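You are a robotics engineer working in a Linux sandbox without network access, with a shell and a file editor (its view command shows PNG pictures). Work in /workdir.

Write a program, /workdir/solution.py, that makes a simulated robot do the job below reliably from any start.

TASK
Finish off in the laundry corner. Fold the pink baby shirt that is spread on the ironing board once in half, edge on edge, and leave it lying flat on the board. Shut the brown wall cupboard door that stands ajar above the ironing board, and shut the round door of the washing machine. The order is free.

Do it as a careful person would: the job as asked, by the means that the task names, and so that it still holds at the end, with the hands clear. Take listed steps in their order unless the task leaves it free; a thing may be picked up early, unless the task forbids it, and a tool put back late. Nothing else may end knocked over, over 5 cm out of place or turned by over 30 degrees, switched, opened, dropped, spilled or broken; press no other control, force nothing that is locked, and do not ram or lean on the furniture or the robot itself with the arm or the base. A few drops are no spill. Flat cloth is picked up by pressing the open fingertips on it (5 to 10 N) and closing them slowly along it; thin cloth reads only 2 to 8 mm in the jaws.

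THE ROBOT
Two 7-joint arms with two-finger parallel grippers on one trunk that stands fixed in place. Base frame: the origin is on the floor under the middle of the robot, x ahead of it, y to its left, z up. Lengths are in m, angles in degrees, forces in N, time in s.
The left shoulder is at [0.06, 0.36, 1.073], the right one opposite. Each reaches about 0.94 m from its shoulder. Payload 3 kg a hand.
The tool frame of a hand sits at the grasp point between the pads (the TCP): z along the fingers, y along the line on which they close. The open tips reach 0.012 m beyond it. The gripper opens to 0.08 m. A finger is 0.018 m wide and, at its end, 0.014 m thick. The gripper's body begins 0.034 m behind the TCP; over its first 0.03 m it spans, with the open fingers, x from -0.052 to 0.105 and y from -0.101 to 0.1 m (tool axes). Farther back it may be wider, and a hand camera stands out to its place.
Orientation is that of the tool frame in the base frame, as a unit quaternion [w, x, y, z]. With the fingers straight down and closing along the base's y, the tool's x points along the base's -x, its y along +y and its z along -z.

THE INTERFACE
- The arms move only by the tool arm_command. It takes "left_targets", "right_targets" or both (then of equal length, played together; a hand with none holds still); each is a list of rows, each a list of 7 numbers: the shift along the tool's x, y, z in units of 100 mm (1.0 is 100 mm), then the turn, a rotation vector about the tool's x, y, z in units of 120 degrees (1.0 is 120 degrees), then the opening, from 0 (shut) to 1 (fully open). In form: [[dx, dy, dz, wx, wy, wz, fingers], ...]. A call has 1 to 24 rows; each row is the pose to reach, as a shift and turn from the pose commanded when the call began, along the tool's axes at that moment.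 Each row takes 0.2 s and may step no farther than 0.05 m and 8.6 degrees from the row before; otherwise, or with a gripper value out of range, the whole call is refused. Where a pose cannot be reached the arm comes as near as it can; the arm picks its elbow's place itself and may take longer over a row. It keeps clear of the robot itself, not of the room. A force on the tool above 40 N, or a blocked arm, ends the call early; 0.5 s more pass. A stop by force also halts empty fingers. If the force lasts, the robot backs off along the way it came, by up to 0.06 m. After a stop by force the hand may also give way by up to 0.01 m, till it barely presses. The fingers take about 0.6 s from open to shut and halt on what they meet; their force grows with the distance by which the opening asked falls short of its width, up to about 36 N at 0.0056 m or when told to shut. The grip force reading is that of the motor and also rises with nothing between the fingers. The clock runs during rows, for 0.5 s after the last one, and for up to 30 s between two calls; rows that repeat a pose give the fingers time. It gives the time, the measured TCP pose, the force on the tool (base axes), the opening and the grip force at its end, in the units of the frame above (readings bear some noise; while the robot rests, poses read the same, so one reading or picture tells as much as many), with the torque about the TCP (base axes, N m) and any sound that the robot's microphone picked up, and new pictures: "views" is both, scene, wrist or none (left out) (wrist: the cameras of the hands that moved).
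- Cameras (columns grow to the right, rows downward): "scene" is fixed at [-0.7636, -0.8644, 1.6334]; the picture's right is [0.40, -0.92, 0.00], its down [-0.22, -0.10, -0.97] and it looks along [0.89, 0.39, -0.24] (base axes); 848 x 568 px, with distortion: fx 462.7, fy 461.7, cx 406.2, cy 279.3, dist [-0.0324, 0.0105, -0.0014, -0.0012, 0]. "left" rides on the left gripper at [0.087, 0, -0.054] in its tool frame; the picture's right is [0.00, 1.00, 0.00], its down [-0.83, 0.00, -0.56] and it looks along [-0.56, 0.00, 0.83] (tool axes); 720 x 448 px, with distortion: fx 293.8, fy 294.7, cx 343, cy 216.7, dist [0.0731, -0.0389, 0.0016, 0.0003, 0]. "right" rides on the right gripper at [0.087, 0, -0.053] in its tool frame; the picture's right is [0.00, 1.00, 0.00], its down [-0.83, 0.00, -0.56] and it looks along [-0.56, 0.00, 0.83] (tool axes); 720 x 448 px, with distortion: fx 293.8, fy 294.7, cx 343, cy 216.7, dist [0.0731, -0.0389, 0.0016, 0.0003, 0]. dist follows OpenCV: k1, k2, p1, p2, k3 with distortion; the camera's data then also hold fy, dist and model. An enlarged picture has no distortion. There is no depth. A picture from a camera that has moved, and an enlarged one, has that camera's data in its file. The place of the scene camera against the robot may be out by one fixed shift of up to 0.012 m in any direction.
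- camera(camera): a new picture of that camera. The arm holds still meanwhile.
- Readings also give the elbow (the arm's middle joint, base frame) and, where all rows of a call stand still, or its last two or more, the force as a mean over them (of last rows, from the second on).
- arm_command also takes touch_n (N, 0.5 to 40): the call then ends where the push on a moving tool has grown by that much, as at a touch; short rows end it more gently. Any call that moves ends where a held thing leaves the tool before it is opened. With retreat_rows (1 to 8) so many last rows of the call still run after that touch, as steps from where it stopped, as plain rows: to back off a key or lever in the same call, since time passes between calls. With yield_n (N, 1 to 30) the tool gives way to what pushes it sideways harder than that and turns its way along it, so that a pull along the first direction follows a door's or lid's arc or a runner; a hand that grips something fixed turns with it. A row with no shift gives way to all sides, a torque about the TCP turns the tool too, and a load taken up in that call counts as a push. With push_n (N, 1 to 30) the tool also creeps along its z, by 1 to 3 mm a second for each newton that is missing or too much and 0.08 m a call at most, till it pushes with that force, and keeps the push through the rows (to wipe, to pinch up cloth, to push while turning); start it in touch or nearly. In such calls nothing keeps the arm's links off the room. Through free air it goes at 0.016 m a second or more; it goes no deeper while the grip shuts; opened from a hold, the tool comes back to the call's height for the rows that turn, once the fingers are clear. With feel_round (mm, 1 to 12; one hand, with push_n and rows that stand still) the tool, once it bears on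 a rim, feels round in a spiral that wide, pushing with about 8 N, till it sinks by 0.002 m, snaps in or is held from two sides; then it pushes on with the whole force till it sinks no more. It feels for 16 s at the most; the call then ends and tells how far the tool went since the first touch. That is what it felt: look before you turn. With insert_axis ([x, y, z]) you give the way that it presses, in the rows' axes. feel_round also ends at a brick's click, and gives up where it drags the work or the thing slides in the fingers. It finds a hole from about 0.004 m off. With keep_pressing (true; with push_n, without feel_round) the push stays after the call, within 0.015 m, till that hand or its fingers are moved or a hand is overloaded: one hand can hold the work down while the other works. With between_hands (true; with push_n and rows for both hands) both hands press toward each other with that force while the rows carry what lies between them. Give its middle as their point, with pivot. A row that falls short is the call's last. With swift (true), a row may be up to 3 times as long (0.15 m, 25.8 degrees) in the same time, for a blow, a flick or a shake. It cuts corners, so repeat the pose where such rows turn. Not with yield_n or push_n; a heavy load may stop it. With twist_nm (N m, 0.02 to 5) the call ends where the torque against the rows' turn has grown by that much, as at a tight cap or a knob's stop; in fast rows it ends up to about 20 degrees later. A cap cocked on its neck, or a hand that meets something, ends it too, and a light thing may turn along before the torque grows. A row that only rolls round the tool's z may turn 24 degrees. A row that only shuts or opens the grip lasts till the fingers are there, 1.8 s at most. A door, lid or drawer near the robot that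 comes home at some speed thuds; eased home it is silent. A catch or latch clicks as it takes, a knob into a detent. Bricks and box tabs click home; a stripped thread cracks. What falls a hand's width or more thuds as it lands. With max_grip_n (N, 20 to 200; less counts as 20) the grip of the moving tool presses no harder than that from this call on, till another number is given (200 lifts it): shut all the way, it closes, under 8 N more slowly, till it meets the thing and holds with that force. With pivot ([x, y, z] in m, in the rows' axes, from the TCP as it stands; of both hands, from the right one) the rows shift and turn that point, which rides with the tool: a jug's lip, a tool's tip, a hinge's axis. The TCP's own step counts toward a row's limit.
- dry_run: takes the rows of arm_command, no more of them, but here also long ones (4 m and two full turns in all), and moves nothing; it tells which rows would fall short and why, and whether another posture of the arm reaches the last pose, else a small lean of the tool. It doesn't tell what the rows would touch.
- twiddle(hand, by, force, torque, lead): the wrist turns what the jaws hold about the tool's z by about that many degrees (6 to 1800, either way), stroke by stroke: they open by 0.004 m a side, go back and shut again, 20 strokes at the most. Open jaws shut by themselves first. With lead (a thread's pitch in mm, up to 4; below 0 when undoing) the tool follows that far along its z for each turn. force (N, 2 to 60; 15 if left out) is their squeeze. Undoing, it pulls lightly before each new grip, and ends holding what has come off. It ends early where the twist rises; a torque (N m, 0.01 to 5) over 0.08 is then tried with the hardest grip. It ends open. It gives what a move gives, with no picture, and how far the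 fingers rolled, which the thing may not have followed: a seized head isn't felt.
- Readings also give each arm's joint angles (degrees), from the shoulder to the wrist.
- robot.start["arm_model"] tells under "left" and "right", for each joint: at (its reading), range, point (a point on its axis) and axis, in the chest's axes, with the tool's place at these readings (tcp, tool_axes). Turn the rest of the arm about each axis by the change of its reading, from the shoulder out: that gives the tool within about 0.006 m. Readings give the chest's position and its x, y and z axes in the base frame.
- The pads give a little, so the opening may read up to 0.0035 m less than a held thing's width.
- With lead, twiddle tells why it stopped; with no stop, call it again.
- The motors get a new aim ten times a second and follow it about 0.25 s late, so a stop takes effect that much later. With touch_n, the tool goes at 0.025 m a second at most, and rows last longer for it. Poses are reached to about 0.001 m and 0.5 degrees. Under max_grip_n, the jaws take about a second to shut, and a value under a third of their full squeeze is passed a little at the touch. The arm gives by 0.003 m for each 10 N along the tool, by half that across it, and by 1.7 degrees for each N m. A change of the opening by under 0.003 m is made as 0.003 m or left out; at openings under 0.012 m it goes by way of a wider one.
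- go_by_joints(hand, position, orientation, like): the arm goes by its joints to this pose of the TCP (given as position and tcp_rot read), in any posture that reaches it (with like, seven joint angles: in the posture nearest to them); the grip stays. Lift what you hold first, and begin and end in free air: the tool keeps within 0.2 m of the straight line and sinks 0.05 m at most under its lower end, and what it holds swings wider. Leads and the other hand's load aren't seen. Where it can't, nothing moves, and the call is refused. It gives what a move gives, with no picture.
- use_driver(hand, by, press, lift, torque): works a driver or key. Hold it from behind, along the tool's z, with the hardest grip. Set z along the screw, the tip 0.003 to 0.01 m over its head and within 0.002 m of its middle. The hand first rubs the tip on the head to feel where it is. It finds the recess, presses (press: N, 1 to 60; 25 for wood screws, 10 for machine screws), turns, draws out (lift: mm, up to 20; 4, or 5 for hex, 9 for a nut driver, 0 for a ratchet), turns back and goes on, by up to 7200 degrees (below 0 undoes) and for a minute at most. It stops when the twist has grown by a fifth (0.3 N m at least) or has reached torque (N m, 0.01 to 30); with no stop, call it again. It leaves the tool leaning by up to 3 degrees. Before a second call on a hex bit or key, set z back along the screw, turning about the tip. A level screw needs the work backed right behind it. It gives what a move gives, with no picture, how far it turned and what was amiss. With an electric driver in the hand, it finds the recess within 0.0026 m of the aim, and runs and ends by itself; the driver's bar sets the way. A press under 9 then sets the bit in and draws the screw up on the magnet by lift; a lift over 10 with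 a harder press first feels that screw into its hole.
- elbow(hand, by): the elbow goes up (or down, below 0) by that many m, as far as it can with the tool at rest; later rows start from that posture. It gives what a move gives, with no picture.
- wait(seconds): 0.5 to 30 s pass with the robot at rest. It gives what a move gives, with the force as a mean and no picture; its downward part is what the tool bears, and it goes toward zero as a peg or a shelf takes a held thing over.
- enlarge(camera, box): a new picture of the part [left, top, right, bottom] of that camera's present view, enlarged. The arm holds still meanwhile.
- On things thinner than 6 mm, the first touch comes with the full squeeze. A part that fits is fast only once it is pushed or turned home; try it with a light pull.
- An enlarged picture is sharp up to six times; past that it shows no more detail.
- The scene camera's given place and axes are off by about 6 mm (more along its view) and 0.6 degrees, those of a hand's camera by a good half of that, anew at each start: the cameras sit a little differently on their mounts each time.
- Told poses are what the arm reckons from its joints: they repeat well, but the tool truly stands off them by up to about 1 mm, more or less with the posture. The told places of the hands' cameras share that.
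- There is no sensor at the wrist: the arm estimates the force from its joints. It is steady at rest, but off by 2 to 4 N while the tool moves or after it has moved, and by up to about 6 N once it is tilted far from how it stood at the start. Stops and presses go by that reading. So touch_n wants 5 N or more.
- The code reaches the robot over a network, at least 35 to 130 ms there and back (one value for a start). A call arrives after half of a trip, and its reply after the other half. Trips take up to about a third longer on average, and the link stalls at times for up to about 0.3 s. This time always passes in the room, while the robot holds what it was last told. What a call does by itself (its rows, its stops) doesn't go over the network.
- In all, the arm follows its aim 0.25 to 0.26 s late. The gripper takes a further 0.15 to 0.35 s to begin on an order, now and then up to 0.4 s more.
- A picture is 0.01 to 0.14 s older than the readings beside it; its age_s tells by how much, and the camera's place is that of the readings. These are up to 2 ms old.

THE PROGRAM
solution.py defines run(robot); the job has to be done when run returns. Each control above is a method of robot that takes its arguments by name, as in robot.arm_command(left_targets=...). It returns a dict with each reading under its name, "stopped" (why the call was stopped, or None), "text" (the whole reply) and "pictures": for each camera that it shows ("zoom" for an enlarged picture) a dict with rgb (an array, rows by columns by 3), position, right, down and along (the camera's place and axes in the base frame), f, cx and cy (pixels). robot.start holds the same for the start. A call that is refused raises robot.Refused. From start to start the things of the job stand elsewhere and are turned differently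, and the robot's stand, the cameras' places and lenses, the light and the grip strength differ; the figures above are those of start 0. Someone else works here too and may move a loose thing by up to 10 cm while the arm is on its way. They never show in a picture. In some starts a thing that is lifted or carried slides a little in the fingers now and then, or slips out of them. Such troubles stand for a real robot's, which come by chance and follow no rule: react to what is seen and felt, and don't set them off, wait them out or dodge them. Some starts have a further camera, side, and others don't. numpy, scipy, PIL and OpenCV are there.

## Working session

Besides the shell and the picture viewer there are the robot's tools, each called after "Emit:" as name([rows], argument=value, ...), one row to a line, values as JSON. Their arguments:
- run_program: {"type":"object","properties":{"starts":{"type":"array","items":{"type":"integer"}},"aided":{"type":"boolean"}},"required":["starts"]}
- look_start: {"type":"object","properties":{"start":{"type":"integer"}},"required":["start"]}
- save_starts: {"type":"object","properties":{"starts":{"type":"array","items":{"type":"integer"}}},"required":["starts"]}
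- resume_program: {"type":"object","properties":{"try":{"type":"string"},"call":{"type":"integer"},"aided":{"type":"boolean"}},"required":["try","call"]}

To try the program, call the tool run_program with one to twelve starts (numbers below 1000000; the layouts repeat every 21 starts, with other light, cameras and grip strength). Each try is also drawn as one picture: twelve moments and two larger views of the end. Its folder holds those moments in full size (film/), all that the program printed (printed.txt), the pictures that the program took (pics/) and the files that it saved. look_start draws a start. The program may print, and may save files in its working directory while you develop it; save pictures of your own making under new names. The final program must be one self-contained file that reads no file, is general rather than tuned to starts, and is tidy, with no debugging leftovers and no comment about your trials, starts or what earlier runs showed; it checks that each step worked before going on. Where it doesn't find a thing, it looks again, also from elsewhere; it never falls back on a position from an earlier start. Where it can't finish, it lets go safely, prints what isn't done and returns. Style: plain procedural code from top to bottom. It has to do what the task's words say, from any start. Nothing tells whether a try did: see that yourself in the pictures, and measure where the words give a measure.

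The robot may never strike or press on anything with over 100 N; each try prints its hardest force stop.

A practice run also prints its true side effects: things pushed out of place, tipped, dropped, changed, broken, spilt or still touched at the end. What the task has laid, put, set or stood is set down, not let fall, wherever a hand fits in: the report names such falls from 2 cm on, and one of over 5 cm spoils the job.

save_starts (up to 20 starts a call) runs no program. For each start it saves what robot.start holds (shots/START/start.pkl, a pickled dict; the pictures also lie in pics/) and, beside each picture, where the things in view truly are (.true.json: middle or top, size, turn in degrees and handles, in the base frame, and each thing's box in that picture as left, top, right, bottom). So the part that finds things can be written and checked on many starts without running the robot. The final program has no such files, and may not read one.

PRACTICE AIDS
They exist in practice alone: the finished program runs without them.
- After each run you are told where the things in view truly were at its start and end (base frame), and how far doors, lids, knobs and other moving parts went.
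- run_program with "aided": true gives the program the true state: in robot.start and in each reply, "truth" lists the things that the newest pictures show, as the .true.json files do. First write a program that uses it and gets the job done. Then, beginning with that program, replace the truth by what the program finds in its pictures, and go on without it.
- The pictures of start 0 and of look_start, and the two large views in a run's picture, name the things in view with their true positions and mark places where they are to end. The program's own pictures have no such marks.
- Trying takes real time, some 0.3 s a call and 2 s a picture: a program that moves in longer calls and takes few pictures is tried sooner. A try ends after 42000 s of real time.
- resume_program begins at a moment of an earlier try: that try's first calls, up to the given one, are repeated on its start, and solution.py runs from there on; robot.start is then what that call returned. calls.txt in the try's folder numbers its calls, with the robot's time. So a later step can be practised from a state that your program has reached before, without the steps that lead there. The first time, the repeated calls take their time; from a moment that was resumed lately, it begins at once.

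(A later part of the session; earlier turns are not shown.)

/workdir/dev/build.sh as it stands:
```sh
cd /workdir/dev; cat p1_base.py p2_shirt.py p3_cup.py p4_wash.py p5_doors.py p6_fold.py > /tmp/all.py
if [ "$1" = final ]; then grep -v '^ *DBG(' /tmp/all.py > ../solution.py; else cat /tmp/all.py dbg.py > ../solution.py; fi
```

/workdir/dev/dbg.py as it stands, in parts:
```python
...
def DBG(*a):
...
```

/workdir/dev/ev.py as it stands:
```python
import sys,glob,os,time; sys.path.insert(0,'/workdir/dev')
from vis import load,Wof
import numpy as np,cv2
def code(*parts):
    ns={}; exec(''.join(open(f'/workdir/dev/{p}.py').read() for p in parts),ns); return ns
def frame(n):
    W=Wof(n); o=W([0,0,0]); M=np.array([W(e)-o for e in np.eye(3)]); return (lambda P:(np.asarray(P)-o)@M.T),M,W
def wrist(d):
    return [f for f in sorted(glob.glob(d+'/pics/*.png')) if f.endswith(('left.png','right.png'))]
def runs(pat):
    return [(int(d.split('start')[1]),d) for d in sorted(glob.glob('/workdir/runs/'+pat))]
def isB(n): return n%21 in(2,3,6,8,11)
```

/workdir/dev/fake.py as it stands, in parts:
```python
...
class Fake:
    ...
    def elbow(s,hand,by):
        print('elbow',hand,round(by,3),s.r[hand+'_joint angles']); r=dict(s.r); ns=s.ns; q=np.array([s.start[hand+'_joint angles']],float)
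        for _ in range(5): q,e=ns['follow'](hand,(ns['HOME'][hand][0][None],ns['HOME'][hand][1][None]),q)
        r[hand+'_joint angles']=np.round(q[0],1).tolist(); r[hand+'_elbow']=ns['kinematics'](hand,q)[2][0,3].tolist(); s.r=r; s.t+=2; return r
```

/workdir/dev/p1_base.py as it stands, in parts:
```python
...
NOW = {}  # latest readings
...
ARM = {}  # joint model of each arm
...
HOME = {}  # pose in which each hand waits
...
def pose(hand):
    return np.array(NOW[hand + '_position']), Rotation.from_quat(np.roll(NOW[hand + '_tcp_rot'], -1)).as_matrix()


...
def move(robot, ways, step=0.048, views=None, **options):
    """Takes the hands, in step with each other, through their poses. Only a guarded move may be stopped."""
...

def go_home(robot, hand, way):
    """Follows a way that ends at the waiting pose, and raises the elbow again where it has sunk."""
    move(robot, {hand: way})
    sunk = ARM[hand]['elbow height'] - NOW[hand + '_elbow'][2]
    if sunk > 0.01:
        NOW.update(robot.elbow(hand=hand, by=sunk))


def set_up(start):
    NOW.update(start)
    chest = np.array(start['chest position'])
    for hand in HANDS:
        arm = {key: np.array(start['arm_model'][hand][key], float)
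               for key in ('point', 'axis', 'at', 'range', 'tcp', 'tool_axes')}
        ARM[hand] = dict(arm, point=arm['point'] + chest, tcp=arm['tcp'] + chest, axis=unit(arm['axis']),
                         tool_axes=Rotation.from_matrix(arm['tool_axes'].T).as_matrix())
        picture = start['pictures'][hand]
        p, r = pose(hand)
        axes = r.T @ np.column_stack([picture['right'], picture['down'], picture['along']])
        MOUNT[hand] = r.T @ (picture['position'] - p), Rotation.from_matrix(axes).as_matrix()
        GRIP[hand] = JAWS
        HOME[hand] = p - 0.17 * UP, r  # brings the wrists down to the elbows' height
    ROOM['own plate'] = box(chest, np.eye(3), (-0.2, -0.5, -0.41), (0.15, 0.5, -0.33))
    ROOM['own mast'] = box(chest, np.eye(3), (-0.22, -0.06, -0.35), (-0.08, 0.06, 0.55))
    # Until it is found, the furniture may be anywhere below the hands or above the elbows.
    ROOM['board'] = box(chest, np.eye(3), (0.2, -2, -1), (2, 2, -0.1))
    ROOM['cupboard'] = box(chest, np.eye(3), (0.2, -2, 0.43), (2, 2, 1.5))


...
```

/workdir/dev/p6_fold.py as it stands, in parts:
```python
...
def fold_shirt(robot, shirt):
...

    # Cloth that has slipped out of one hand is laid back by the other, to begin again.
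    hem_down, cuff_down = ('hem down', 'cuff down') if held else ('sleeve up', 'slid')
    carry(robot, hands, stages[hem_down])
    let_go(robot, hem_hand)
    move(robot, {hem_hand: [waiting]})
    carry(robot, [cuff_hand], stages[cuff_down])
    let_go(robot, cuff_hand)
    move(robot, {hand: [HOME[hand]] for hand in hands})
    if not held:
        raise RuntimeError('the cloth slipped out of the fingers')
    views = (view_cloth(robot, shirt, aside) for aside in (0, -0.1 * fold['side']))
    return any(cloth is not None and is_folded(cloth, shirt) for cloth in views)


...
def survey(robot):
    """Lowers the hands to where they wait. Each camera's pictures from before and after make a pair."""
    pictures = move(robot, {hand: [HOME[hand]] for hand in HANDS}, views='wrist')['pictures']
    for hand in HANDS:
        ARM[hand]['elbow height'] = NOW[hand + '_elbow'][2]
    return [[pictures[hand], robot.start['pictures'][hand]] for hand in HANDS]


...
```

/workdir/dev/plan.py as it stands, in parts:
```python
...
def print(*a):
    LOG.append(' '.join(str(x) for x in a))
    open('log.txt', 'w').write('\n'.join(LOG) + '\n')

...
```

```bash
cd /workdir; cat runs/010_start150/log.txt; cat runs/010_start150/printed.txt | tail -30; cat runs/010_start150/calls.txt | cut -c1-220 | tail -70; ls runs/010_start150 runs/010_start150/pics
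```

```text
[11] cupboard {origin=[0.643 0.463 1.506] angle=24.58 side=-1 width=0.3837}
[11] push left 0.034 24.58 [0.643 0.463 1.506]
[32] pushing True -0.004282 4.299
[47] cupboard {origin=[0.643 0.214 1.508] angle=0}
[47] drum score 0.3139
[47] drum score 0.2816
[69] drum score 0.8076
[69] drum {centre=[0.404 1.026 0.469] heading=-0.01132 radius=0.1632}
[90] drum {centre=[0.418 1.034 0.443] heading=0.002784 radius=0.1704}
[90] hatch score 0.8771
[90] hatch {origin=[0.365 1.275 0.443] side=-1 angle=29.57 reach=0.2404 radius=0.1694}
[90] push left 0.002261 29.57 [0.365 1.275 0.443]
[90] drum score 0.3139
[90] drum score 0.2816
[114] drum score 0.8015
[114] drum {centre=[0.405 1.027 0.466] heading=-0.01033 radius=0.1641}
[136] drum {centre=[0.418 1.035 0.443] heading=0.003114 radius=0.1702}
[136] hatch score 0.881
[136] hatch {origin=[0.368 1.275 0.443] side=-1 angle=29.66 reach=0.2402 radius=0.1705}
[136] push left -0.01503 29.66 [0.368 1.275 0.443]
[136] drum score 0.3139
[136] drum score 0.2816
[161] drum score 0.4527
[175] drum score 0.4332
[192] drum score 0.535
[208] drum score 0.5309
[223] shirt ([0.521 0.195 0.888] 0.0003228 25952)
[223] folds [] best 0.17 20 -0.1052
[234] shirt ([0.52  0.197 0.888] 0.0002322 25799)
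[234] folds [] best 0.25 20 -0.09116
[245] shirt ([0.521 0.195 0.89 ] 0.0003251 25593)
[245] folds [] best 0.17 20 -0.1058
Trouble: no arm gets at the door
Trouble: no arm gets at the door
Trouble: the washing machine is not in sight
Not done: shutting the washing machine
Trouble: the arms find no way to fold the shirt
Trouble: the arms find no way to fold the shirt
Trouble: the arms find no way to fold the shirt
Not done: folding the shirt
1 2.0 s arm_command
2 6.5 s arm_command
3 8.2 s arm_command
4 11.2 s arm_command
5 16.9 s arm_command
6 23.3 s arm_command
7 24.4 s arm_command
8 29.8 s arm_command
9 32.1 s arm_command
10 33.5 s arm_command
11 38.0 s arm_command
12 42.7 s arm_command
13 44.3 s arm_command
14 47.4 s arm_command
15 63.4 s arm_command
16 65.0 s arm_command
17 69.3 s arm_command
18 82.9 s arm_command
19 84.5 s arm_command
20 89.5 s arm_command
21 106.4 s arm_command
22 108.0 s arm_command
23 112.3 s arm_command
24 113.5 s elbow
25 127.0 s arm_command
26 128.6 s arm_command
27 133.9 s arm_command
28 135.6 s elbow
29 154.8 s arm_command
30 156.4 s arm_command
31 160.8 s arm_command
32 170.2 s arm_command
33 171.8 s arm_command
34 174.6 s arm_command
35 185.3 s arm_command
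36 186.9 s arm_command
37 190.3 s arm_command
38 191.8 s elbow
39 202.4 s arm_command
40 204.1 s arm_command
41 208.2 s arm_command
42 218.4 s arm_command
43 220.0 s arm_command
44 223.0 s arm_command
45 228.6 s arm_command
46 230.3 s arm_command
47 234.3 s arm_command
48 240.5 s arm_command
49 242.1 s arm_command
50 245.1 s arm_command
runs/010_start150:
calls.txt
film
film.png
log.txt
pics
printed.txt
solution.py

runs/010_start150/pics:
000_left.json
000_left.png
000_right.json
000_right.png
000_scene.json
000_scene.png
001_left.json
001_left.png
001_right.json
001_right.png
002_left.json
002_left.png
004_left.json
004_left.png
017_left.json
017_left.png
018_left.json
018_left.png
021_left.json
021_left.png
023_left.json
023_left.png
026_left.json
026_left.png
028_left.json
028_left.png
031_left.json
031_left.png
033_left.json
033_left.png
037_left.json
037_left.png
039_left.json
039_left.png
043_right.json
043_right.png
045_right.json
045_right.png
047_right.json
047_right.png
049_right.json
049_right.png
051_left.json
051_left.png
053_left.json
053_left.png
056_right.json
056_right.png
058_right.json
058_right.png
060_right.json
060_right.png
062_right.json
062_right.png
064_right.json
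064_right.png
065_right.json
065_right.png
068_right.json
068_right.png
069_right.json
069_right.png
```

```bash
cd /workdir; cat dev/p2_shirt.py dev/p3_cup.py dev/p4_wash.py; cat dev/fake.py dev/t3.py dev/t4b.py
```

```text
# ---------------------------------------------------------------- finding the shirt

def chroma(rgb):
    """Logarithms of red over green and of blue over green, with the cameras' flattening of bright tones undone."""
    rgb = rgb.astype(np.float32)
    logs = np.log((rgb + 6) / (280 - rgb))
    return logs[..., 0] - logs[..., 1], logs[..., 2] - logs[..., 1]


def largest_patch(mask):
    mask = cv2.morphologyEx(mask.astype(np.uint8), cv2.MORPH_OPEN, np.ones((3, 3)))
    count, labels, stats, _ = cv2.connectedComponentsWithStats(mask)
    return labels == 1 + np.argmax(stats[1:, cv2.CC_STAT_AREA]) if count > 1 else mask > 0


def pinkness(picture):
    """High on pale pink, about 0 on grey, whatever the colour cast."""
    red, blue = chroma(cv2.GaussianBlur(picture['rgb'].astype(np.float32), (0, 0), 1.2))
    pink, warm = red + blue - np.percentile(red + blue, 35), red - blue - np.median(red - blue)
    return np.where((pink < 1.5) & (warm > -0.4) & (warm < 0.9), pink, 0).astype(np.float32)


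def pink_patch(picture):
    """1 on the largest pink patch, else 0. Its edge is set halfway to the colour of what it lies on."""
    pink = pinkness(picture)
    patch = largest_patch(pink > 0.33)
    around = cv2.dilate(patch.astype(np.uint8), np.ones((21, 21))) > patch
    if around.any():
        patch = largest_patch(pink > (np.median(pink[patch]) + np.median(pink[around])) / 2)
    return patch.astype(np.float32)


def find_cloth(pictures):
    """Points, 2 mm apart, of the pink cloth that two pictures show. It lies at the height at which they agree."""
    patches = [pink_patch(picture) for picture in pictures]
    if len(patches) < 2 or min(patch.sum() for patch in patches) < 3000:
        return None
    first = pictures[0]
    row, column = np.mean(np.nonzero(patches[0]), axis=1)
    ray = first['along'] + ((column - first['cx']) * first['right'] + (row - first['cy']) * first['down']) / first['f']

    def from_above(height, cell):
        span = np.arange(-0.42, 0.42, cell)
        grid = np.dstack([*np.meshgrid(span, span), np.zeros((len(span), len(span)))])
        grid += first['position'] + ray * (height - first['position'][2]) / ray[2]
        return grid, np.array([sample(picture, patch, grid, np.nan) for picture, patch in zip(pictures, patches)])

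    def agreement(height):
        maps = from_above(height, 0.005)[1]
        return np.nansum(maps.min(0)) / (np.nansum(maps.max(0)) + 1)

    height = max(np.arange(0.6, 1.05, 0.02), key=agreement)
    height = max(height + np.arange(-0.02, 0.02, 0.002), key=agreement)
    if agreement(height) < 0.85:
        return None
    grid, maps = from_above(height, 0.002)
    return grid[np.nansum(maps - 0.5, axis=0) > 0]


def shirt_shape(cloth):
    """The shirt's frame (origin in the middle of the hem, x toward the neck) and its points in that frame."""
    middle, some = cloth.mean(0), cloth[::41]
    tree = cKDTree(cloth)

    def asymmetry(line):
        across = turned(UP, line[0])[:, 1]
        mirrored = some - 2 * np.outer((some - middle) @ across - line[1], across)
        return np.minimum(tree.query(mirrored, distance_upper_bound=0.02)[0], 0.02).mean()

    angle, offset = min(itertools.product(range(0, 180, 4), (-0.02, 0, 0.02)), key=asymmetry)
    for by_angle, by_offset in ((2, 0.008), (0.7, 0.003), (0.25, 0.001)):
        near = itertools.product(angle + by_angle * np.arange(-2, 3), offset + by_offset * np.arange(-2, 3))
        angle, offset = min(near, key=asymmetry)
    axes = turned(UP, angle)
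    origin = middle + offset * axes[:, 1]
    x, y, _ = ((cloth - origin) @ axes).T
    if np.average(x, weights=y * y) < 0:  # the sleeves are at the neck's end
        axes, x = turned(UP, angle + 180), -x
    origin = origin + (np.percentile(x, 1) - 0.002) * axes[:, 0]
    return {'origin': origin, 'axes': axes, 'points': (cloth - origin) @ axes, 'asymmetry': asymmetry((angle, offset))}


# ---------------------------------------------------------------- finding the cupboard door

def depth_points(first, second):
    """Places and colours of what two pictures taken side by side both show."""
    base = np.linalg.norm(second['position'] - first['position'])
    right = (second['position'] - first['position']) / base
    down = unit(np.cross(first['along'], right))
    column, row = np.meshgrid(np.arange(-436, 340), np.arange(-220, 220))
    rays = np.cross(right, down) + (column[..., None] * right + row[..., None] * down) / first['f']
    images = [sample(picture, picture['rgb'], picture['position'] + rays) for picture in (first, second)]
    matcher = cv2.StereoSGBM_create(0, 96, 7, P1=1200, P2=4700, disp12MaxDiff=1, uniquenessRatio=15,
                                    speckleWindowSize=200, speckleRange=1)
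    disparity = matcher.compute(*images) / 16
    found = disparity > 10
    return first['position'] + rays[found] * (first['f'] * base / disparity[found])[:, None], images[0][found]


def longest_line(points):
    """A point and the direction of the level line along which upright faces stretch farthest, seen from above."""
    cubes = np.unique(np.floor(points / (0.01, 0.01, 0.02)), axis=0)
    cells, heights = np.unique(cubes[:, :2], axis=0, return_counts=True)
    cells, weights = (cells + 0.5) * 0.01, np.minimum(heights, 6)
    best = 0, None, None
    for angle in np.radians(np.arange(180)):
        normal = np.array([np.cos(angle), np.sin(angle)])
        offsets = cells @ normal
        votes = np.convolve(np.bincount(((offsets - offsets.min()) / 0.005).astype(int), weights), np.ones(3))
        if votes.max() > best[0]:
            best = votes.max(), normal, offsets.min() + 0.005 * (votes.argmax() - 0.5)
    _, normal, offset = best
    for _ in range(3):
        on = np.abs(points[:, :2] @ normal - offset) < 0.012
        middle = points[on].mean(0)
        normal = np.linalg.eigh(np.cov(points[on, :2].T))[1][:, 0]
        offset = middle[:2] @ normal
    return middle, np.array([*normal, 0.0]), points[on]


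def find_cupboard(pictures, above):
    """The front of the brown cupboards higher than `above`, and the door that stands out of it (angle 0 if none)."""
    if not pictures:
        return None
    points, colours = depth_points(*pictures)
    red, blue = chroma(colours)
    eye = pictures[0]['position']
    points = points[(red > 0.4) & (red - blue > 0.6) & (colours[:, 0] > 40) & (points[:, 2] > above)
                    & (np.linalg.norm(points - eye, axis=1) < 1.1)]
    if len(points) < 5000:
        return None
    middle, normal, front = longest_line(points)
    axes = level_axes(normal * np.sign((middle - eye) @ normal))
    middle[2] = np.percentile(front[:, 2], 1)
    cupboard = {'origin': middle, 'axes': axes, 'angle': 0}
    proud = points[(points - middle) @ axes[:, 0] < -0.025]
    if len(proud) < 3000:
        return cupboard
    spot, normal, door = longest_line(proud)
    along = np.cross(UP, normal)
    along *= -np.sign(along @ axes[:, 0])
    side = np.sign(along @ axes[:, 1])
    angle = np.degrees(np.arccos(side * along @ axes[:, 1]))
    if angle < 4:
        return None
    hinge = spot - along * ((spot - middle) @ axes[:, 0]) / (along @ axes[:, 0])
    hinge[2] = np.percentile(door[:, 2], 1)
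    width = np.percentile((door - hinge) @ along, 99)
    return dict(cupboard, origin=hinge, side=side, angle=angle, width=width) if 0.25 < width < 0.7 else None


# ---------------------------------------------------------------- finding the washing machine

def ring_score(pictures, band, filled=False, partly_hidden=False):
    """A measure for upright circles: how much of each is darker inside than outside; if `filled`, far inside too."""
    lights = [cv2.GaussianBlur(np.log(picture['rgb'].mean(2, dtype=np.float32) + 10), (0, 0), 0.6 + 60 * band)
              for picture in pictures]
    for picture, light in zip(pictures, lights):
        light[int(picture['cy'] + 0.26 * picture['fy']):] = np.nan  # the fingers show there
    around = np.linspace(0, 2 * np.pi, 32, endpoint=False)[:, None]

    def score(centres, headings, radii):
        inward = np.column_stack([np.cos(headings), np.sin(headings), 0 * headings])
        spokes = np.cos(around) * np.cross(UP, inward)[:, None] + np.sin(around) * UP
        circles = [centres[:, None] + spokes * r[:, None, None] for r in (radii + band, radii - band, radii / 2)]
        total = 0
        for picture, light in zip(pictures, lights):
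            outer, *inner = [sample(picture, light, circle, np.nan) for circle in circles[:2 + filled]]
            darker = np.nan_to_num(np.tanh((outer - np.max(inner, axis=0)) / 0.3))
            darker = np.maximum(darker, 0 if partly_hidden else -1).mean(1)
            frontal = np.sum(inward * unit(centres - picture['position']), 1)
            total += (np.maximum(darker, 0) * np.clip((frontal - 0.1) / 0.15, 0, 1)) ** 2
        return np.sqrt(total / 2) * (radii > 0.13) * (radii < 0.21)
    return score


def fit_ring(pictures, circles, limits, bands, count, **kind):
    """The best parameters for `circles`, and their score. `limits` has each one's least, most and step per metre."""
    random = np.random.default_rng(0)
    low, high, scale = np.transpose(limits)
    best = random.uniform(low, high, (count, len(low)))
    score = ring_score(pictures, bands[0], **kind)
    best = best[np.argsort(-np.concatenate([score(*circles(part)) for part in np.split(best, count // 5000)]))]
    unlike = np.unique(np.round(best / (3 * bands[0] * scale)), axis=0, return_index=True)[1]
    best = best[np.sort(unlike)[:300]]
    for band in bands:
        score = ring_score(pictures, band, **kind)
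        for spread in (0.8, 0.6, 0.4, 0.3):
            scatter = random.normal(size=(len(best), 20 + 1000 // len(best), len(low))) * spread * band * scale
            scatter[:, 0] = 0
            tries = np.clip(best[:, None] + scatter, low, high)
            scores = score(*circles(tries.reshape(-1, len(low)))).reshape(len(best), -1)
            order = np.argsort(-scores.max(1))[:len(best) * 2 // 3 + 1]
            best = tries[order, scores.argmax(1)[order]]
    return best[0], scores.max()


def find_drum(pictures, values=None):
    """The machine's dark round opening: searched for all over the first picture, or near its earlier `values`."""
    if not pictures:
        return None
    view = pictures[0]

    def circles(values):
        across, down, far, slant, size = values.T
        rays = unit(view['along'] + np.outer(across, view['right']) + np.outer(down, view['down']))
        return view['position'] + far[:, None] * rays, np.arctan2(rays[:, 1], rays[:, 0]) + slant, size * far

    limits = np.array([(-1, 1, 1.2), (-0.7, 0.25, 1.2), (0.55, 1.3, 8), (-1.3, 1.3, 6), (0.12, 0.3, 0.6)])
    depth_doubt = 0.04
    if values is None:
        values, score = fit_ring(pictures, circles, limits, (0.03, 0.018, 0.01), 400000, filled=True)
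        DBG('drum score', score)
        depth_doubt = 0.25
        if score < 0.62:
            return None
    limits[:, :2] = values[:, None] + np.outer((0.02, 0.02, depth_doubt, 0.12, 0.015), (-1, 1))
    values, _ = fit_ring(pictures, circles, limits, (0.01, 0.005, 0.003), 10000, filled=True, partly_hidden=True)
    centre, heading, radius = (value[0] for value in circles(values[None]))
    return {'centre': centre, 'heading': heading, 'radius': radius, 'values': values}


def find_hatch(pictures, drum):
    """The round door, by its dark gasket. It is hinged at either side of the drum and a little before it."""
    if not pictures:
        return None
    axes = turned(UP, np.degrees(drum['heading']))
    reach = drum['radius'] + 0.07

    def circles(values):
        swing, out, aside, rise, radius = values.T
        arm = np.sign(swing) * reach
        offsets = np.column_stack([-out - arm * np.sin(swing), aside + arm * (np.cos(swing) - 1), rise])
        return drum['centre'] + offsets @ axes.T, drum['heading'] + swing, radius

    limits = [(-2.2, 2.2, 3), (0.025, 0.07, 1), (-0.02, 0.02, 1), (-0.015, 0.01, 1),
              (drum['radius'] - 0.01, drum['radius'] + 0.015, 0.6)]
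    (swing, out, _, _, radius), score = fit_ring(pictures, circles, limits, (0.009, 0.005, 0.003), 60000)
    DBG('hatch score', score)
    side = -1 if swing < 0 else 1
    return {'origin': drum['centre'] - axes @ (out, side * reach, 0), 'axes': axes, 'side': side,
            'angle': np.degrees(abs(swing)), 'reach': reach, 'radius': radius} if score > 0.62 else None

# kinematic stand-in for the robot: checks row limits and reach, no contacts
import pickle,numpy as np,time
from scipy.spatial.transform import Rotation as Rot
class Fake:
    class Refused(Exception): pass
    def __init__(s,n,ns):
        s.start=pickle.load(open(f'/workdir/shots/{n}/start.pkl','rb')); s.ns=ns; s.r=dict(s.start); s.t=0; s.worst=1; s.where=None
    def arm_command(s,**k):
        ns=s.ns; r=dict(s.r); r['stopped']=None; rows={h:k[h+'_targets'] for h in('left','right') if h+'_targets' in k}
        n=len(next(iter(rows.values()))); assert 1<=n<=24; s.t+=.2*n+.5
        q={h:np.array([r[h+'_joint angles']],float) for h in('left','right')}; base={}
        for h in rows:
            w,x,y,z=r[h+'_tcp_rot']; base[h]=(np.array(r[h+'_position']),Rot.from_quat([x,y,z,w]).as_matrix()); last=np.zeros(6)
            for row in rows[h]:
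                row=np.array(row); assert np.linalg.norm(row[:3]-last[:3])<=.5001 and (Rot.from_rotvec(row[3:6]*2.094).inv()*Rot.from_rotvec(last[3:]*2.094)).magnitude()<=np.radians(8.6) and 0<=row[6]<=1; last=row[:6]
        r['pictures']={}
        for i in range(n):
            for h in rows:
                row=np.array(rows[h][i]); p0,R0=base[h]; p=p0+R0@row[:3]*.1; R=R0@Rot.from_rotvec(row[3:6]*np.radians(120)).as_matrix()
                if 'touch_n' in k and .85<p[2]<.894: p[2]=.894; r['stopped']='touch'
                for _ in range(2): q[h],e=ns['follow'](h,(p[None],R[None]),q[h])
                if e[0]>.002: print('SHORT',h,round(s.t,1),i,e)
                x,y,z,w=Rot.from_matrix(R).as_quat(); r[h+'_position']=p.tolist(); r[h+'_tcp_rot']=[w,x,y,z]; r[h+'_joint angles']=np.round(q[h][0],1).tolist(); r[h+'_gripper_width']=max(.003,row[6]*.08)
                off,ax=ns['MOUNT'][h]; A=R@ax; r['pictures'][h]=dict(s.start['pictures'][h],position=p+R@off,right=A[:,0],down=A[:,1],along=A[:,2])
            A,B=ns['balls']('left',q['left'])[0],ns['balls']('right',q['right'])[0]; Rr=ns['RADII']
            D=np.linalg.norm(A[:,None]-B,axis=-1)-Rr[:,None]-Rr
            if D.min()<s.worst: s.worst=D.min(); s.where=(round(s.t,1),i,n,np.unravel_index(D.argmin(),D.shape))
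        for h in rows: r[h+'_elbow']=np.round(ns['kinematics'](h,q[h])[2][0,3],3).tolist()
        r['time']=s.t; s.r=r; return r
    def elbow(s,hand,by):
        print('elbow',hand,round(by,3),s.r[hand+'_joint angles']); r=dict(s.r); ns=s.ns; q=np.array([s.start[hand+'_joint angles']],float)
        for _ in range(5): q,e=ns['follow'](hand,(ns['HOME'][hand][0][None],ns['HOME'][hand][1][None]),q)
        r[hand+'_joint angles']=np.round(q[0],1).tolist(); r[hand+'_elbow']=ns['kinematics'](hand,q)[2][0,3].tolist(); s.r=r; s.t+=2; return r
# planner test with true geometry in place of perception: t3.py start[,dy,turn] ...
import sys,time; sys.path.insert(0,'/workdir/dev')
from fake import *
from ev import frame,cv2
half=[(.52,.13),(.73,.13),(.678,.275),(.751,.283),(.82,.13),(.84,.045),(.825,0)]
poly=np.array(half+[(x,-y) for x,y in half[-2::-1]]); im=np.zeros((300,500),np.uint8); cv2.fillPoly(im,[np.round((poly+(0,.3))/.002).astype(np.int32)],1)
yy,xx=np.nonzero(im); base=np.c_[xx*.002-.68,yy*.002-.3,0*xx]
for arg in sys.argv[1:]:
    n,dy,turn=(list(map(float,arg.split(',')))+[0,0])[:3]; n=int(n)
    ns={}; exec(open('/workdir/solution.py').read(),ns); f=Fake(n,ns); B,M,W=frame(n); Q=M.T; st={'c':0,'h':0,'f':0}
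    cl=(base@ns['turned']((0,0,1),turn).T+(.68,.2+dy,.882))@M+W([0,0,0])
    ns['find_cloth']=lambda p: cl if p else None
    def cup(p,a):
        st['c']+=1; return dict(origin=W([.646,.471,1.512]),axes=Q,angle=25. if st['c']==1 else 0,side=-1,width=.39) if p else None
    def drum(p,hint=None):
        if hint is None and n%21 in(2,3,6,8,11) and abs(p[0]['position'][1])<.5: return None
        return dict(centre=W([.427,1.038,.443]),heading=np.arctan2(Q[1,0],Q[0,0]),radius=.169,values=1)
    def hatch(p,dr):
        st['h']+=1; return dict(origin=W([.381,1.277,.443]),axes=Q,angle=30. if st['h']==1 else 0,side=-1,reach=.239,radius=.172)
    ns.update(find_cupboard=cup,find_drum=drum,find_hatch=hatch,outline_shift=lambda p,s,spot:np.zeros(3),is_folded=lambda *a:True)
    f.r['text']='click'; t=time.time(); ns['run'](f)
    print('==',arg,'sim',round(f.t,1),'cpu',round(time.time()-t,1),'arm gap',round(f.worst,3),[l.split()[2:4] for l in ns['LOG'] if 'push ' in l])
    print('   ',[l for l in ns['LOG'] if 'folds' in l][-1][:400])
# washer push options in stand B / A
import sys,time,itertools; sys.path.insert(0,'/workdir/dev')
from fake import *
from ev import frame,load,wrist
for n in map(int,sys.argv[1:]):
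    ns={}; exec(open('/workdir/solution.py').read(),ns); f=Fake(n,ns); B,M,W=frame(n); Q=M.T
    globals().update({k:v for k,v in ns.items() if not k.startswith('__')})
    set_up(f.start); survey(f)
    d='/workdir/runs/006_start21'; B21=frame(21)[0]; cl=ns['find_cloth']([load(x) for x in wrist(d)[4:6]]); cl=np.array([W(p) for p in B21(cl)])
    shirt=shirt_shape(cl); note_board(shirt)
    ROOM['cupboard']=box(W([.646,.471,1.512]),Q,(-0.04,-1.5,0),(0.5,1.5,1))
    drum=dict(centre=W([.427,1.038,.443]),heading=np.arctan2(Q[1,0],Q[0,0]),radius=.169); ROOM['washer']=box(drum['centre'],Q,(-0.04,-0.3,-1),(0.6,0.3,0.55))
    door=dict(origin=W([.381,1.277,.443]),axes=Q,angle=30.,side=-1,reach=.239,radius=.172)
    ROOM['door'] = box(door['origin'], swung(door, door['angle']), (-0.02, 0, -0.23),(0.06, 2 * door['side'] * door['reach'], 0.23))
    res=[]
    for beta,follow_ in itertools.product((33,),(0,.3,.6)):
        rim=door['radius']+.028; spot=np.array([-.006,-(door['reach']+rim*np.cos(np.radians(beta))),rim*np.sin(np.radians(beta))])
        def touching(tool, angle, off=0.0):
            r = swung(door, follow_ * angle) @ tool
            return door['origin'] + swung(door, angle) @ (spot - (off, 0, 0)) - TIP * r[:, 2], r
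        opts=list(itertools.product((25,35,45,52),(0,-25,25,-45,45),(-20,0,20),[(0,0,.25),(-.05,0,.15),(-.05,-.1,.25),(-.05,.1,.25)]))
        ways=[]
        for pitch,lean,yaw,aside in opts:
            tool=turned(UP,yaw)@turned((1, 0, 0), lean) @ turned((0, 1, 0), pitch) @ POINTING
            before = touching(tool, door['angle'], 0.05); far = shifted(before, door['axes'] @ aside)
            arc = [touching(tool, angle) for angle in np.linspace(door['angle'], 0, 4)]
            ways.append(outing('left', [far, before, *arc, touching(tool, 0, 0.06), far]))
        room = np.minimum(rehearse([{'left': way[:3]} for way in ways]), rehearse([{'left': way} for way in ways], 'door'))
        for i in np.argsort(-room)[:6]:
            legs=[round(float(rehearse([{'left':ways[i][:k]}],'door' if k>3 else None)[0]),3) for k in range(1,len(ways[i])+1)]
            print(n,beta,follow_,opts[i],round(room[i],3),legs if i==room.argmax() else '')
```

View /workdir/runs/010_start150/film.png

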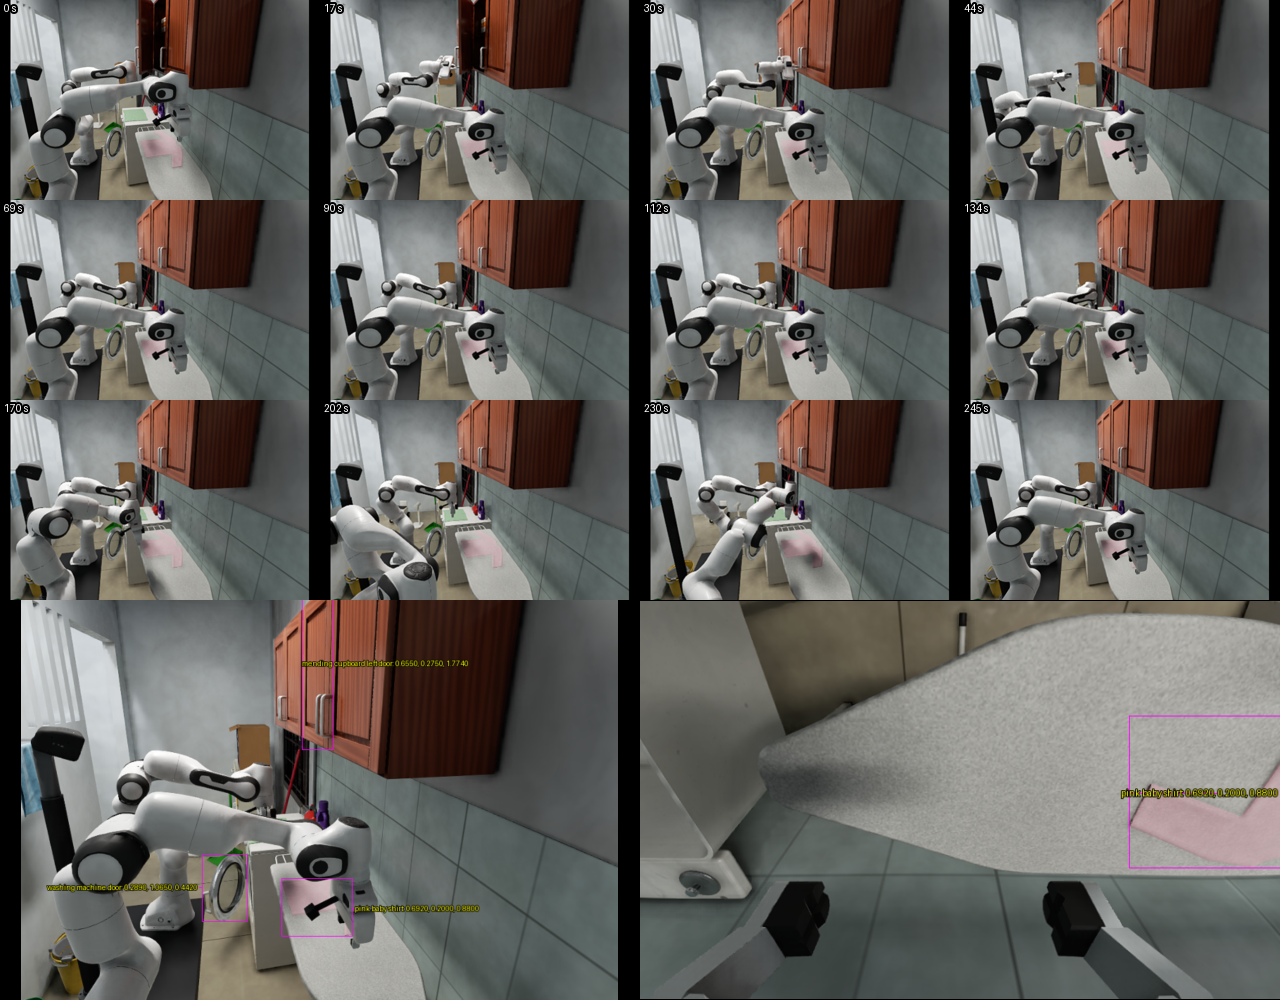

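```bash
cd /workdir; cat > solution_probe.py <<'EOF'
def run(robot):
    for h in ('left', 'right'):
        print(h, robot.start[h + '_joint angles'], robot.start[h + '_elbow'], robot.start[h + '_position'])
EOF
cp solution.py /tmp/solution_debug_010.py; cp solution.py dev/solution_010.py; cp solution_probe.py solution.py; rm solution_probe.py
```

```text
(no output)
```

Emit:
resume_program(try="010_start150", call=20)

```text
start 150: the program ran to its end; ended at 90 s after 0 calls; force stops 0; side effects: none; picture: runs/011_start150/film.png
truly, at the start (base frame, m): mending cupboard left door middle [0.571, 0.29, 1.774], turned to 25.0 degrees (shut 0.0, open 100.0); washing machine door middle [0.289, 1.065, 0.442], turned to 30.0 degrees (shut 0.0, open 130.0); pink baby shirt middle [0.692, 0.2, 0.88], its own corners [[0.52, 0.33, 0.882], [0.52, 0.07, 0.881], [0.751, -0.083, 0.882], [0.751, 0.483, 0.882]], 100% lying open; ironing board top top [0.68, 0.132, 0.879], turned -90.0 degrees
truly, at the end (base frame, m): mending cupboard left door middle [0.655, 0.275, 1.774], turned to 0.0 degrees (shut 0.0, open 100.0); washing machine door middle [0.289, 1.065, 0.442], turned to 30.0 degrees (shut 0.0, open 130.0); pink baby shirt middle [0.692, 0.2, 0.88], its own corners [[0.52, 0.33, 0.882], [0.52, 0.07, 0.881], [0.751, -0.083, 0.882], [0.751, 0.483, 0.882]], 100% lying open; ironing board top top [0.68, 0.132, 0.879], turned -90.0 degrees
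truly, parts that move: mending cupboard left door turns from 0 (shut) to 100 (open) degrees: 25 at the start, 0 to 25 on the way, 0 at the end; washing machine door turns from 0 (shut) to 130 (open) degrees: 30 at the start, 30 to 30 on the way, 30 at the end; mending cupboard right door turns from 0 (shut) to 100 (open) degrees: 0 at the start, 0 to 0 on the way, 0 at the end
left [26.7, -32.5, -22.6, 138.2, -12.5, 72.7, 11.4] [-0.0199, 0.4359, 1.3798] [0.4526, 0.3614, 1.1356]
right [0.0, -8.3, 0.1, 118.3, 0.0, 69.9, 0.1] [0.0959, -0.3602, 1.398] [0.5737, -0.3594, 1.1369]
```

Emit:
resume_program(try="010_start150", call=44)

```text
start 150: the program ran to its end; ended at 223 s after 0 calls; force stops 0; side effects: none; picture: runs/012_start150/film.png
truly, at the start (base frame, m): mending cupboard left door middle [0.571, 0.29, 1.774], turned to 25.0 degrees (shut 0.0, open 100.0); washing machine door middle [0.289, 1.065, 0.442], turned to 30.0 degrees (shut 0.0, open 130.0); pink baby shirt middle [0.692, 0.2, 0.88], its own corners [[0.52, 0.33, 0.882], [0.52, 0.07, 0.881], [0.751, -0.083, 0.882], [0.751, 0.483, 0.882]], 100% lying open; ironing board top top [0.68, 0.132, 0.879], turned -90.0 degrees
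truly, at the end (base frame, m): mending cupboard left door middle [0.655, 0.275, 1.774], turned to 0.0 degrees (shut 0.0, open 100.0); washing machine door middle [0.289, 1.065, 0.442], turned to 30.0 degrees (shut 0.0, open 130.0); pink baby shirt middle [0.692, 0.2, 0.88], its own corners [[0.52, 0.33, 0.882], [0.52, 0.07, 0.881], [0.751, -0.083, 0.882], [0.751, 0.483, 0.882]], 100% lying open; ironing board top top [0.68, 0.132, 0.879], turned -90.0 degrees
truly, parts that move: mending cupboard left door turns from 0 (shut) to 100 (open) degrees: 25 at the start, 0 to 25 on the way, 0 at the end; washing machine door turns from 0 (shut) to 130 (open) degrees: 30 at the start, 30 to 30 on the way, 30 at the end; washing machine power button slides from 0 (shut) to 2 (open) mm: -0 at the start, -0 to -0 on the way, -0 at the end
left [158.8, 31.6, -162.1, 138.5, 9.7, 72.2, -8.9] [-0.0231, 0.3009, 1.383] [0.4516, 0.3607, 1.1356]
right [-5.9, -8.6, 5.6, 118.6, 1.0, 69.6, -0.7] [0.0939, -0.3562, 1.398] [0.5729, -0.3602, 1.1373]
```

```bash
cd /workdir
cat > solution.py <<'EOF'
def run(robot):
    s = robot.start
    print(s['left_joint angles'], s['left_position'], s['left_tcp_rot'])
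    try:
        r = robot.go_by_joints(hand='left', position=s['left_position'], orientation=s['left_tcp_rot'], like=[0, -30, 0, 138, 0, 72, 0])
        print(r['time'] - s['time'], r['left_joint angles'], r['left_position'], r['left_tcp_rot'], r['left_elbow'], r['stopped'], r['left_gripper_width'])
        print(r['text'][:300])
    except robot.Refused as e:
        print('refused', e)
EOF
```

```text
(no output)
```

Emit:
resume_program(try="010_start150", call=20)

```text
start 150: the program ran to its end; ended at 91 s after 1 calls; force stops 0; side effects: none; picture: runs/013_start150/film.png
truly, at the start (base frame, m): mending cupboard left door middle [0.571, 0.29, 1.774], turned to 25.0 degrees (shut 0.0, open 100.0); washing machine door middle [0.289, 1.065, 0.442], turned to 30.0 degrees (shut 0.0, open 130.0); pink baby shirt middle [0.692, 0.2, 0.88], its own corners [[0.52, 0.33, 0.882], [0.52, 0.07, 0.881], [0.751, -0.083, 0.882], [0.751, 0.483, 0.882]], 100% lying open; ironing board top top [0.68, 0.132, 0.879], turned -90.0 degrees
truly, at the end (base frame, m): mending cupboard left door middle [0.655, 0.275, 1.774], turned to 0.0 degrees (shut 0.0, open 100.0); washing machine door middle [0.289, 1.065, 0.442], turned to 30.0 degrees (shut 0.0, open 130.0); pink baby shirt middle [0.692, 0.2, 0.88], its own corners [[0.52, 0.33, 0.882], [0.52, 0.07, 0.881], [0.751, -0.083, 0.882], [0.751, 0.483, 0.882]], 100% lying open; ironing board top top [0.68, 0.132, 0.879], turned -90.0 degrees
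truly, parts that move: mending cupboard left door turns from 0 (shut) to 100 (open) degrees: 25 at the start, 0 to 25 on the way, 0 at the end; washing machine door turns from 0 (shut) to 130 (open) degrees: 30 at the start, 30 to 30 on the way, 30 at the end
[26.7, -32.5, -22.6, 138.2, -12.5, 72.7, 11.4] [0.4526, 0.3614, 1.1356] [-0.001, -0.003, 1.0, 0.0]
1.5999999999999943 [0.0, -29.8, -0.2, 138.6, -0.2, 71.2, 0.1] [0.4525, 0.3619, 1.1361] [0.0, -0.001, 1.0, 0.001] [-0.026, 0.36, 1.3879] None 0.08
time: 91.1
left_position: [0.4525, 0.3619, 1.1361]
left_tcp_rot: [0.0, -0.001, 1.0, 0.001]
left_ft_force: [-0.2, 1.0, -0.4]
left_moment: [-0.11, 0.03, 0.05]
left_gripper_width: 0.08
left_grasp_force: 0.1
left_joint angles: [0.0, -29.8, -0.2, 138.6, -0.2, 71.2, 0.1]
left_elbow: [-0.026, 0.36, 1.3879]
```

Emit:
resume_program(try="010_start150", call=44)

```text
start 150: the program ran to its end; ended at 229 s after 1 calls; force stops 0; side effects: none; picture: runs/014_start150/film.png
truly, at the start (base frame, m): mending cupboard left door middle [0.571, 0.29, 1.774], turned to 25.0 degrees (shut 0.0, open 100.0); washing machine door middle [0.289, 1.065, 0.442], turned to 30.0 degrees (shut 0.0, open 130.0); pink baby shirt middle [0.692, 0.2, 0.88], its own corners [[0.52, 0.33, 0.882], [0.52, 0.07, 0.881], [0.751, -0.083, 0.882], [0.751, 0.483, 0.882]], 100% lying open; ironing board top top [0.68, 0.132, 0.879], turned -90.0 degrees
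truly, at the end (base frame, m): mending cupboard left door middle [0.655, 0.275, 1.774], turned to 0.0 degrees (shut 0.0, open 100.0); washing machine door middle [0.289, 1.065, 0.442], turned to 30.0 degrees (shut 0.0, open 130.0); pink baby shirt middle [0.692, 0.2, 0.88], its own corners [[0.52, 0.33, 0.882], [0.52, 0.07, 0.881], [0.751, -0.083, 0.882], [0.751, 0.483, 0.882]], 100% lying open; ironing board top top [0.68, 0.132, 0.879], turned -90.0 degrees
truly, parts that move: mending cupboard left door turns from 0 (shut) to 100 (open) degrees: 25 at the start, 0 to 25 on the way, 0 at the end; washing machine door turns from 0 (shut) to 130 (open) degrees: 30 at the start, 30 to 30 on the way, 30 at the end
[158.8, 31.6, -162.1, 138.5, 9.7, 72.2, -8.9] [0.4516, 0.3607, 1.1356] [-0.001, 0.0, 1.0, 0.0]
6.0 [0.4, -29.8, -0.4, 138.6, -0.3, 71.6, 0.2] [0.4514, 0.361, 1.1353] [-0.003, -0.001, 1.0, 0.001] [-0.025, 0.3609, 1.3882] None 0.08
time: 229.0
left_position: [0.4514, 0.361, 1.1353]
left_tcp_rot: [-0.003, -0.001, 1.0, 0.001]
left_ft_force: [-0.5, -0.8, -1.5]
left_moment: [-0.02, -0.04, -0.06]
left_gripper_width: 0.08
left_grasp_force: 0.1
left_joint angles: [0.4, -29.8, -0.4, 138.6, -0.3, 71.6, 0.2]
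left_elbow: [-0.025, 0.3609,
```

```bash
cd /workdir/dev; python3 - <<'EOF'
s=open('p1_base.py').read()
old=s[s.index('def go_home('):s.index('def set_up(')]
new='''def restore_posture(robot, hand):
    """An arm that comes back to its waiting pose has its elbow elsewhere than before, which would add up."""
    angles = ARM[hand]['waiting angles']
    DBG('posture', hand, NOW[hand + '_joint angles'])
    if np.abs(angles - NOW[hand + '_joint angles']).max() > 5:
        p, r = HOME[hand]
        NOW.update(robot.go_by_joints(hand=hand, position=p.tolist(), like=angles.tolist(),
                                      orientation=np.roll(Rotation.from_matrix(r).as_quat(), 1).tolist()))


def go_home(robot, hand, way):
    """Follows a way that ends at the waiting pose."""
    move(robot, {hand: way})
    restore_posture(robot, hand)


'''
s=s.replace(old,new); open('p1_base.py','w').write(s)
s=open('p6_fold.py').read()
s=s.replace("ARM[hand]['elbow height'] = NOW[hand + '_elbow'][2]","ARM[hand]['waiting angles'] = np.array(NOW[hand + '_joint angles'])")
s=s.replace("""    move(robot, {hand: [HOME[hand]] for hand in hands})
    if not held:""","""    move(robot, {hand: [HOME[hand]] for hand in hands})
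    for hand in hands:
        restore_posture(robot, hand)
    if not held:""")
open('p6_fold.py','w').write(s)
s=open('fake.py').read()
s=s[:s.index('    def elbow(')]+'''    def go_by_joints(s,hand,position,orientation,like):
        if getattr(s,'verbose',1): print('joints',hand,s.r[hand+'_joint angles'])
        r=dict(s.r); ns=s.ns; r[hand+'_joint angles']=list(like); r[hand+'_position']=position; r[hand+'_tcp_rot']=orientation; s.r=r; s.t+=2; return r
'''
open('fake.py','w').write(s)
EOF
sh build.sh; mkdir -p /tmp/w; cd /tmp/w; python3 /workdir/dev/t3.py 0 2 3 6 8 11 1 4
```

```text
joints left [8.7, -8.3, -8.2, 118.4, -1.3, 70.0, 1.0]
joints left [11.4, -8.4, -10.8, 118.3, -1.7, 70.0, 1.3]
joints left [11.0, -8.4, -10.4, 118.3, -1.6, 70.0, 1.2]
joints right [-15.4, -53.7, 11.6, 152.6, 9.4, 80.8, -10.1]
joints left [-10.3, -8.4, 9.8, 118.4, 1.5, 70.0, -1.2]
== 0 sim 151.4 cpu 12.4 arm gap 0.033 [['right', '0.034'], ['left', '0.0585']]
    [102] folds [(1, 'right', 0, 0.1, 0.003), (1, 'right', 0, 0.14, 0.032), (1, 'right', 0, 0.17, 0.032), (1, 'right', 0, 0.21, -0.004)] best 0.14 0 0.03212
joints left [18.7, -31.3, -15.9, 138.5, -8.7, 72.0, 7.7]
joints left [12.0, -30.6, -10.3, 138.6, -5.5, 71.6, 4.9]
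joints left [19.5, -31.5, -16.5, 138.5, -9.0, 72.0, 8.0]
joints left [19.5, -31.5, -16.6, 138.5, -9.0, 72.0, 8.1]
joints left [-18.7, -31.3, 15.7, 138.5, 8.5, 71.9, -7.8]
joints right [-6.7, -8.3, 6.4, 118.4, 1.0, 69.9, -0.7]
== 2 sim 170.7 cpu 15.9 arm gap 0.071 [['left', '0.034'], ['left', '0.0311']]
    [125] folds [(-1, 'left', 0, 0, 0.043)] best 0 0 0.04312
joints left [18.9, -31.3, -15.9, 138.4, -8.5, 72.1, 7.8]
joints left [12.1, -30.6, -10.3, 138.5, -5.4, 71.7, 5.0]
joints left [19.5, -31.4, -16.5, 138.4, -8.8, 72.1, 8.1]
joints left [19.6, -31.5, -16.6, 138.4, -8.9, 72.2, 8.1]
joints left [-18.6, -31.3, 15.8, 138.4, 8.7, 72.1, -7.7]
joints right [-6.6, -8.3, 6.3, 118.4, 1.0, 69.9, -0.8]
== 3 sim 170.7 cpu 15.3 arm gap 0.071 [['left', '0.034'], ['left', '0.03074']]
    [126] folds [(-1, 'left', 0, 0, 0.043)] best 0 0 0.04312
joints left [18.9, -31.3, -16.0, 138.5, -8.7, 72.0, 7.8]
joints left [12.1, -30.5, -10.3, 138.6, -5.5, 71.6, 4.9]
joints left [19.5, -31.4, -16.5, 138.5, -8.9, 72.1, 8.0]
joints left [19.7, -31.4, -16.7, 138.5, -9.1, 72.1, 8.2]
joints left [-18.6, -31.2, 15.8, 138.5, 8.5, 72.0, -7.7]
joints right [-6.9, -8.2, 6.6, 118.2, 0.8, 70.1, -0.5]
== 6 sim 170.5 cpu 15.5 arm gap 0.071 [['left', '0.034'], ['left', '0.03072']]
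    [125] folds [(-1, 'left', 0, 0, 0.043)] best 0 0 0.04312
joints left [18.7, -31.2, -15.9, 138.5, -8.6, 71.9, 7.8]
joints left [12.1, -30.5, -10.4, 138.6, -5.5, 71.6, 5.0]
joints left [19.3, -31.3, -16.4, 138.5, -8.9, 72.0, 8.1]
joints left [19.9, -31.4, -16.9, 138.5, -9.2, 72.0, 8.3]
joints left [-18.6, -31.2, 15.8, 138.5, 8.5, 71.9, -7.6]
joints right [-6.6, -8.3, 6.4, 118.3, 1.0, 69.9, -0.7]
== 8 sim 170.5 cpu 15.1 arm gap 0.07 [['left', '0.034'], ['left', '0.03075']]
    [125] folds [(-1, 'left', 0, 0, 0.043)] best 0 0 0.04312
joints left [18.7, -31.2, -16.0, 138.4, -8.6, 72.1, 7.8]
joints left [12.0, -30.4, -10.3, 138.5, -5.4, 71.7, 4.9]
joints left [19.4, -31.3, -16.5, 138.4, -8.9, 72.2, 8.0]
joints left [19.9, -31.4, -16.9, 138.4, -9.1, 72.2, 8.3]
joints left [-18.4, -31.1, 15.5, 138.4, 8.4, 72.1, -7.6]
joints right [-6.7, -8.3, 6.3, 118.3, 1.0, 70.0, -0.8]
== 11 sim 170.7 cpu 15.2 arm gap 0.07 [['left', '0.034'], ['left', '0.0309']]
    [125] folds [(-1, 'left', 0, 0, 0.043)] best 0 0 0.04312
joints left [8.8, -8.4, -8.3, 118.3, -1.3, 69.9, 1.0]
joints left [11.5, -8.5, -10.9, 118.3, -1.7, 69.9, 1.3]
joints left [11.2, -8.5, -10.6, 118.3, -1.7, 69.9, 1.3]
joints right [-15.2, -53.9, 11.3, 152.7, 9.3, 80.8, -9.9]
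joints left [-10.4, -8.5, 9.9, 118.3, 1.5, 69.9, -1.2]
== 1 sim 151.4 cpu 11.9 arm gap 0.033 [['right', '0.034'], ['left', '0.0585']]
    [102] folds [(1, 'right', 0, 0.1, 0.003), (1, 'right', 0, 0.14, 0.032), (1, 'right', 0, 0.17, 0.032), (1, 'right', 0, 0.21, -0.004)] best 0.14 0 0.03181
joints left [8.7, -8.4, -8.2, 118.3, -1.3, 70.0, 1.0]
joints left [11.5, -8.5, -10.9, 118.3, -1.7, 70.0, 1.3]
joints left [11.1, -8.4, -10.5, 118.3, -1.6, 70.0, 1.3]
joints right [-15.4, -53.7, 11.5, 152.6, 9.4, 80.6, -10.1]
joints left [-10.5, -8.4, 10.0, 118.3, 1.5, 70.0, -1.2]
== 4 sim 151.4 cpu 12.6 arm gap 0.033 [['right', '0.034'], ['left', '0.0585']]
    [102] folds [(1, 'right', 0, 0.1, 0.003), (1, 'right', 0, 0.14, 0.032), (1, 'right', 0, 0.17, 0.032), (1, 'right', 0, 0.21, -0.004)] best 0.14 0 0.03206
```

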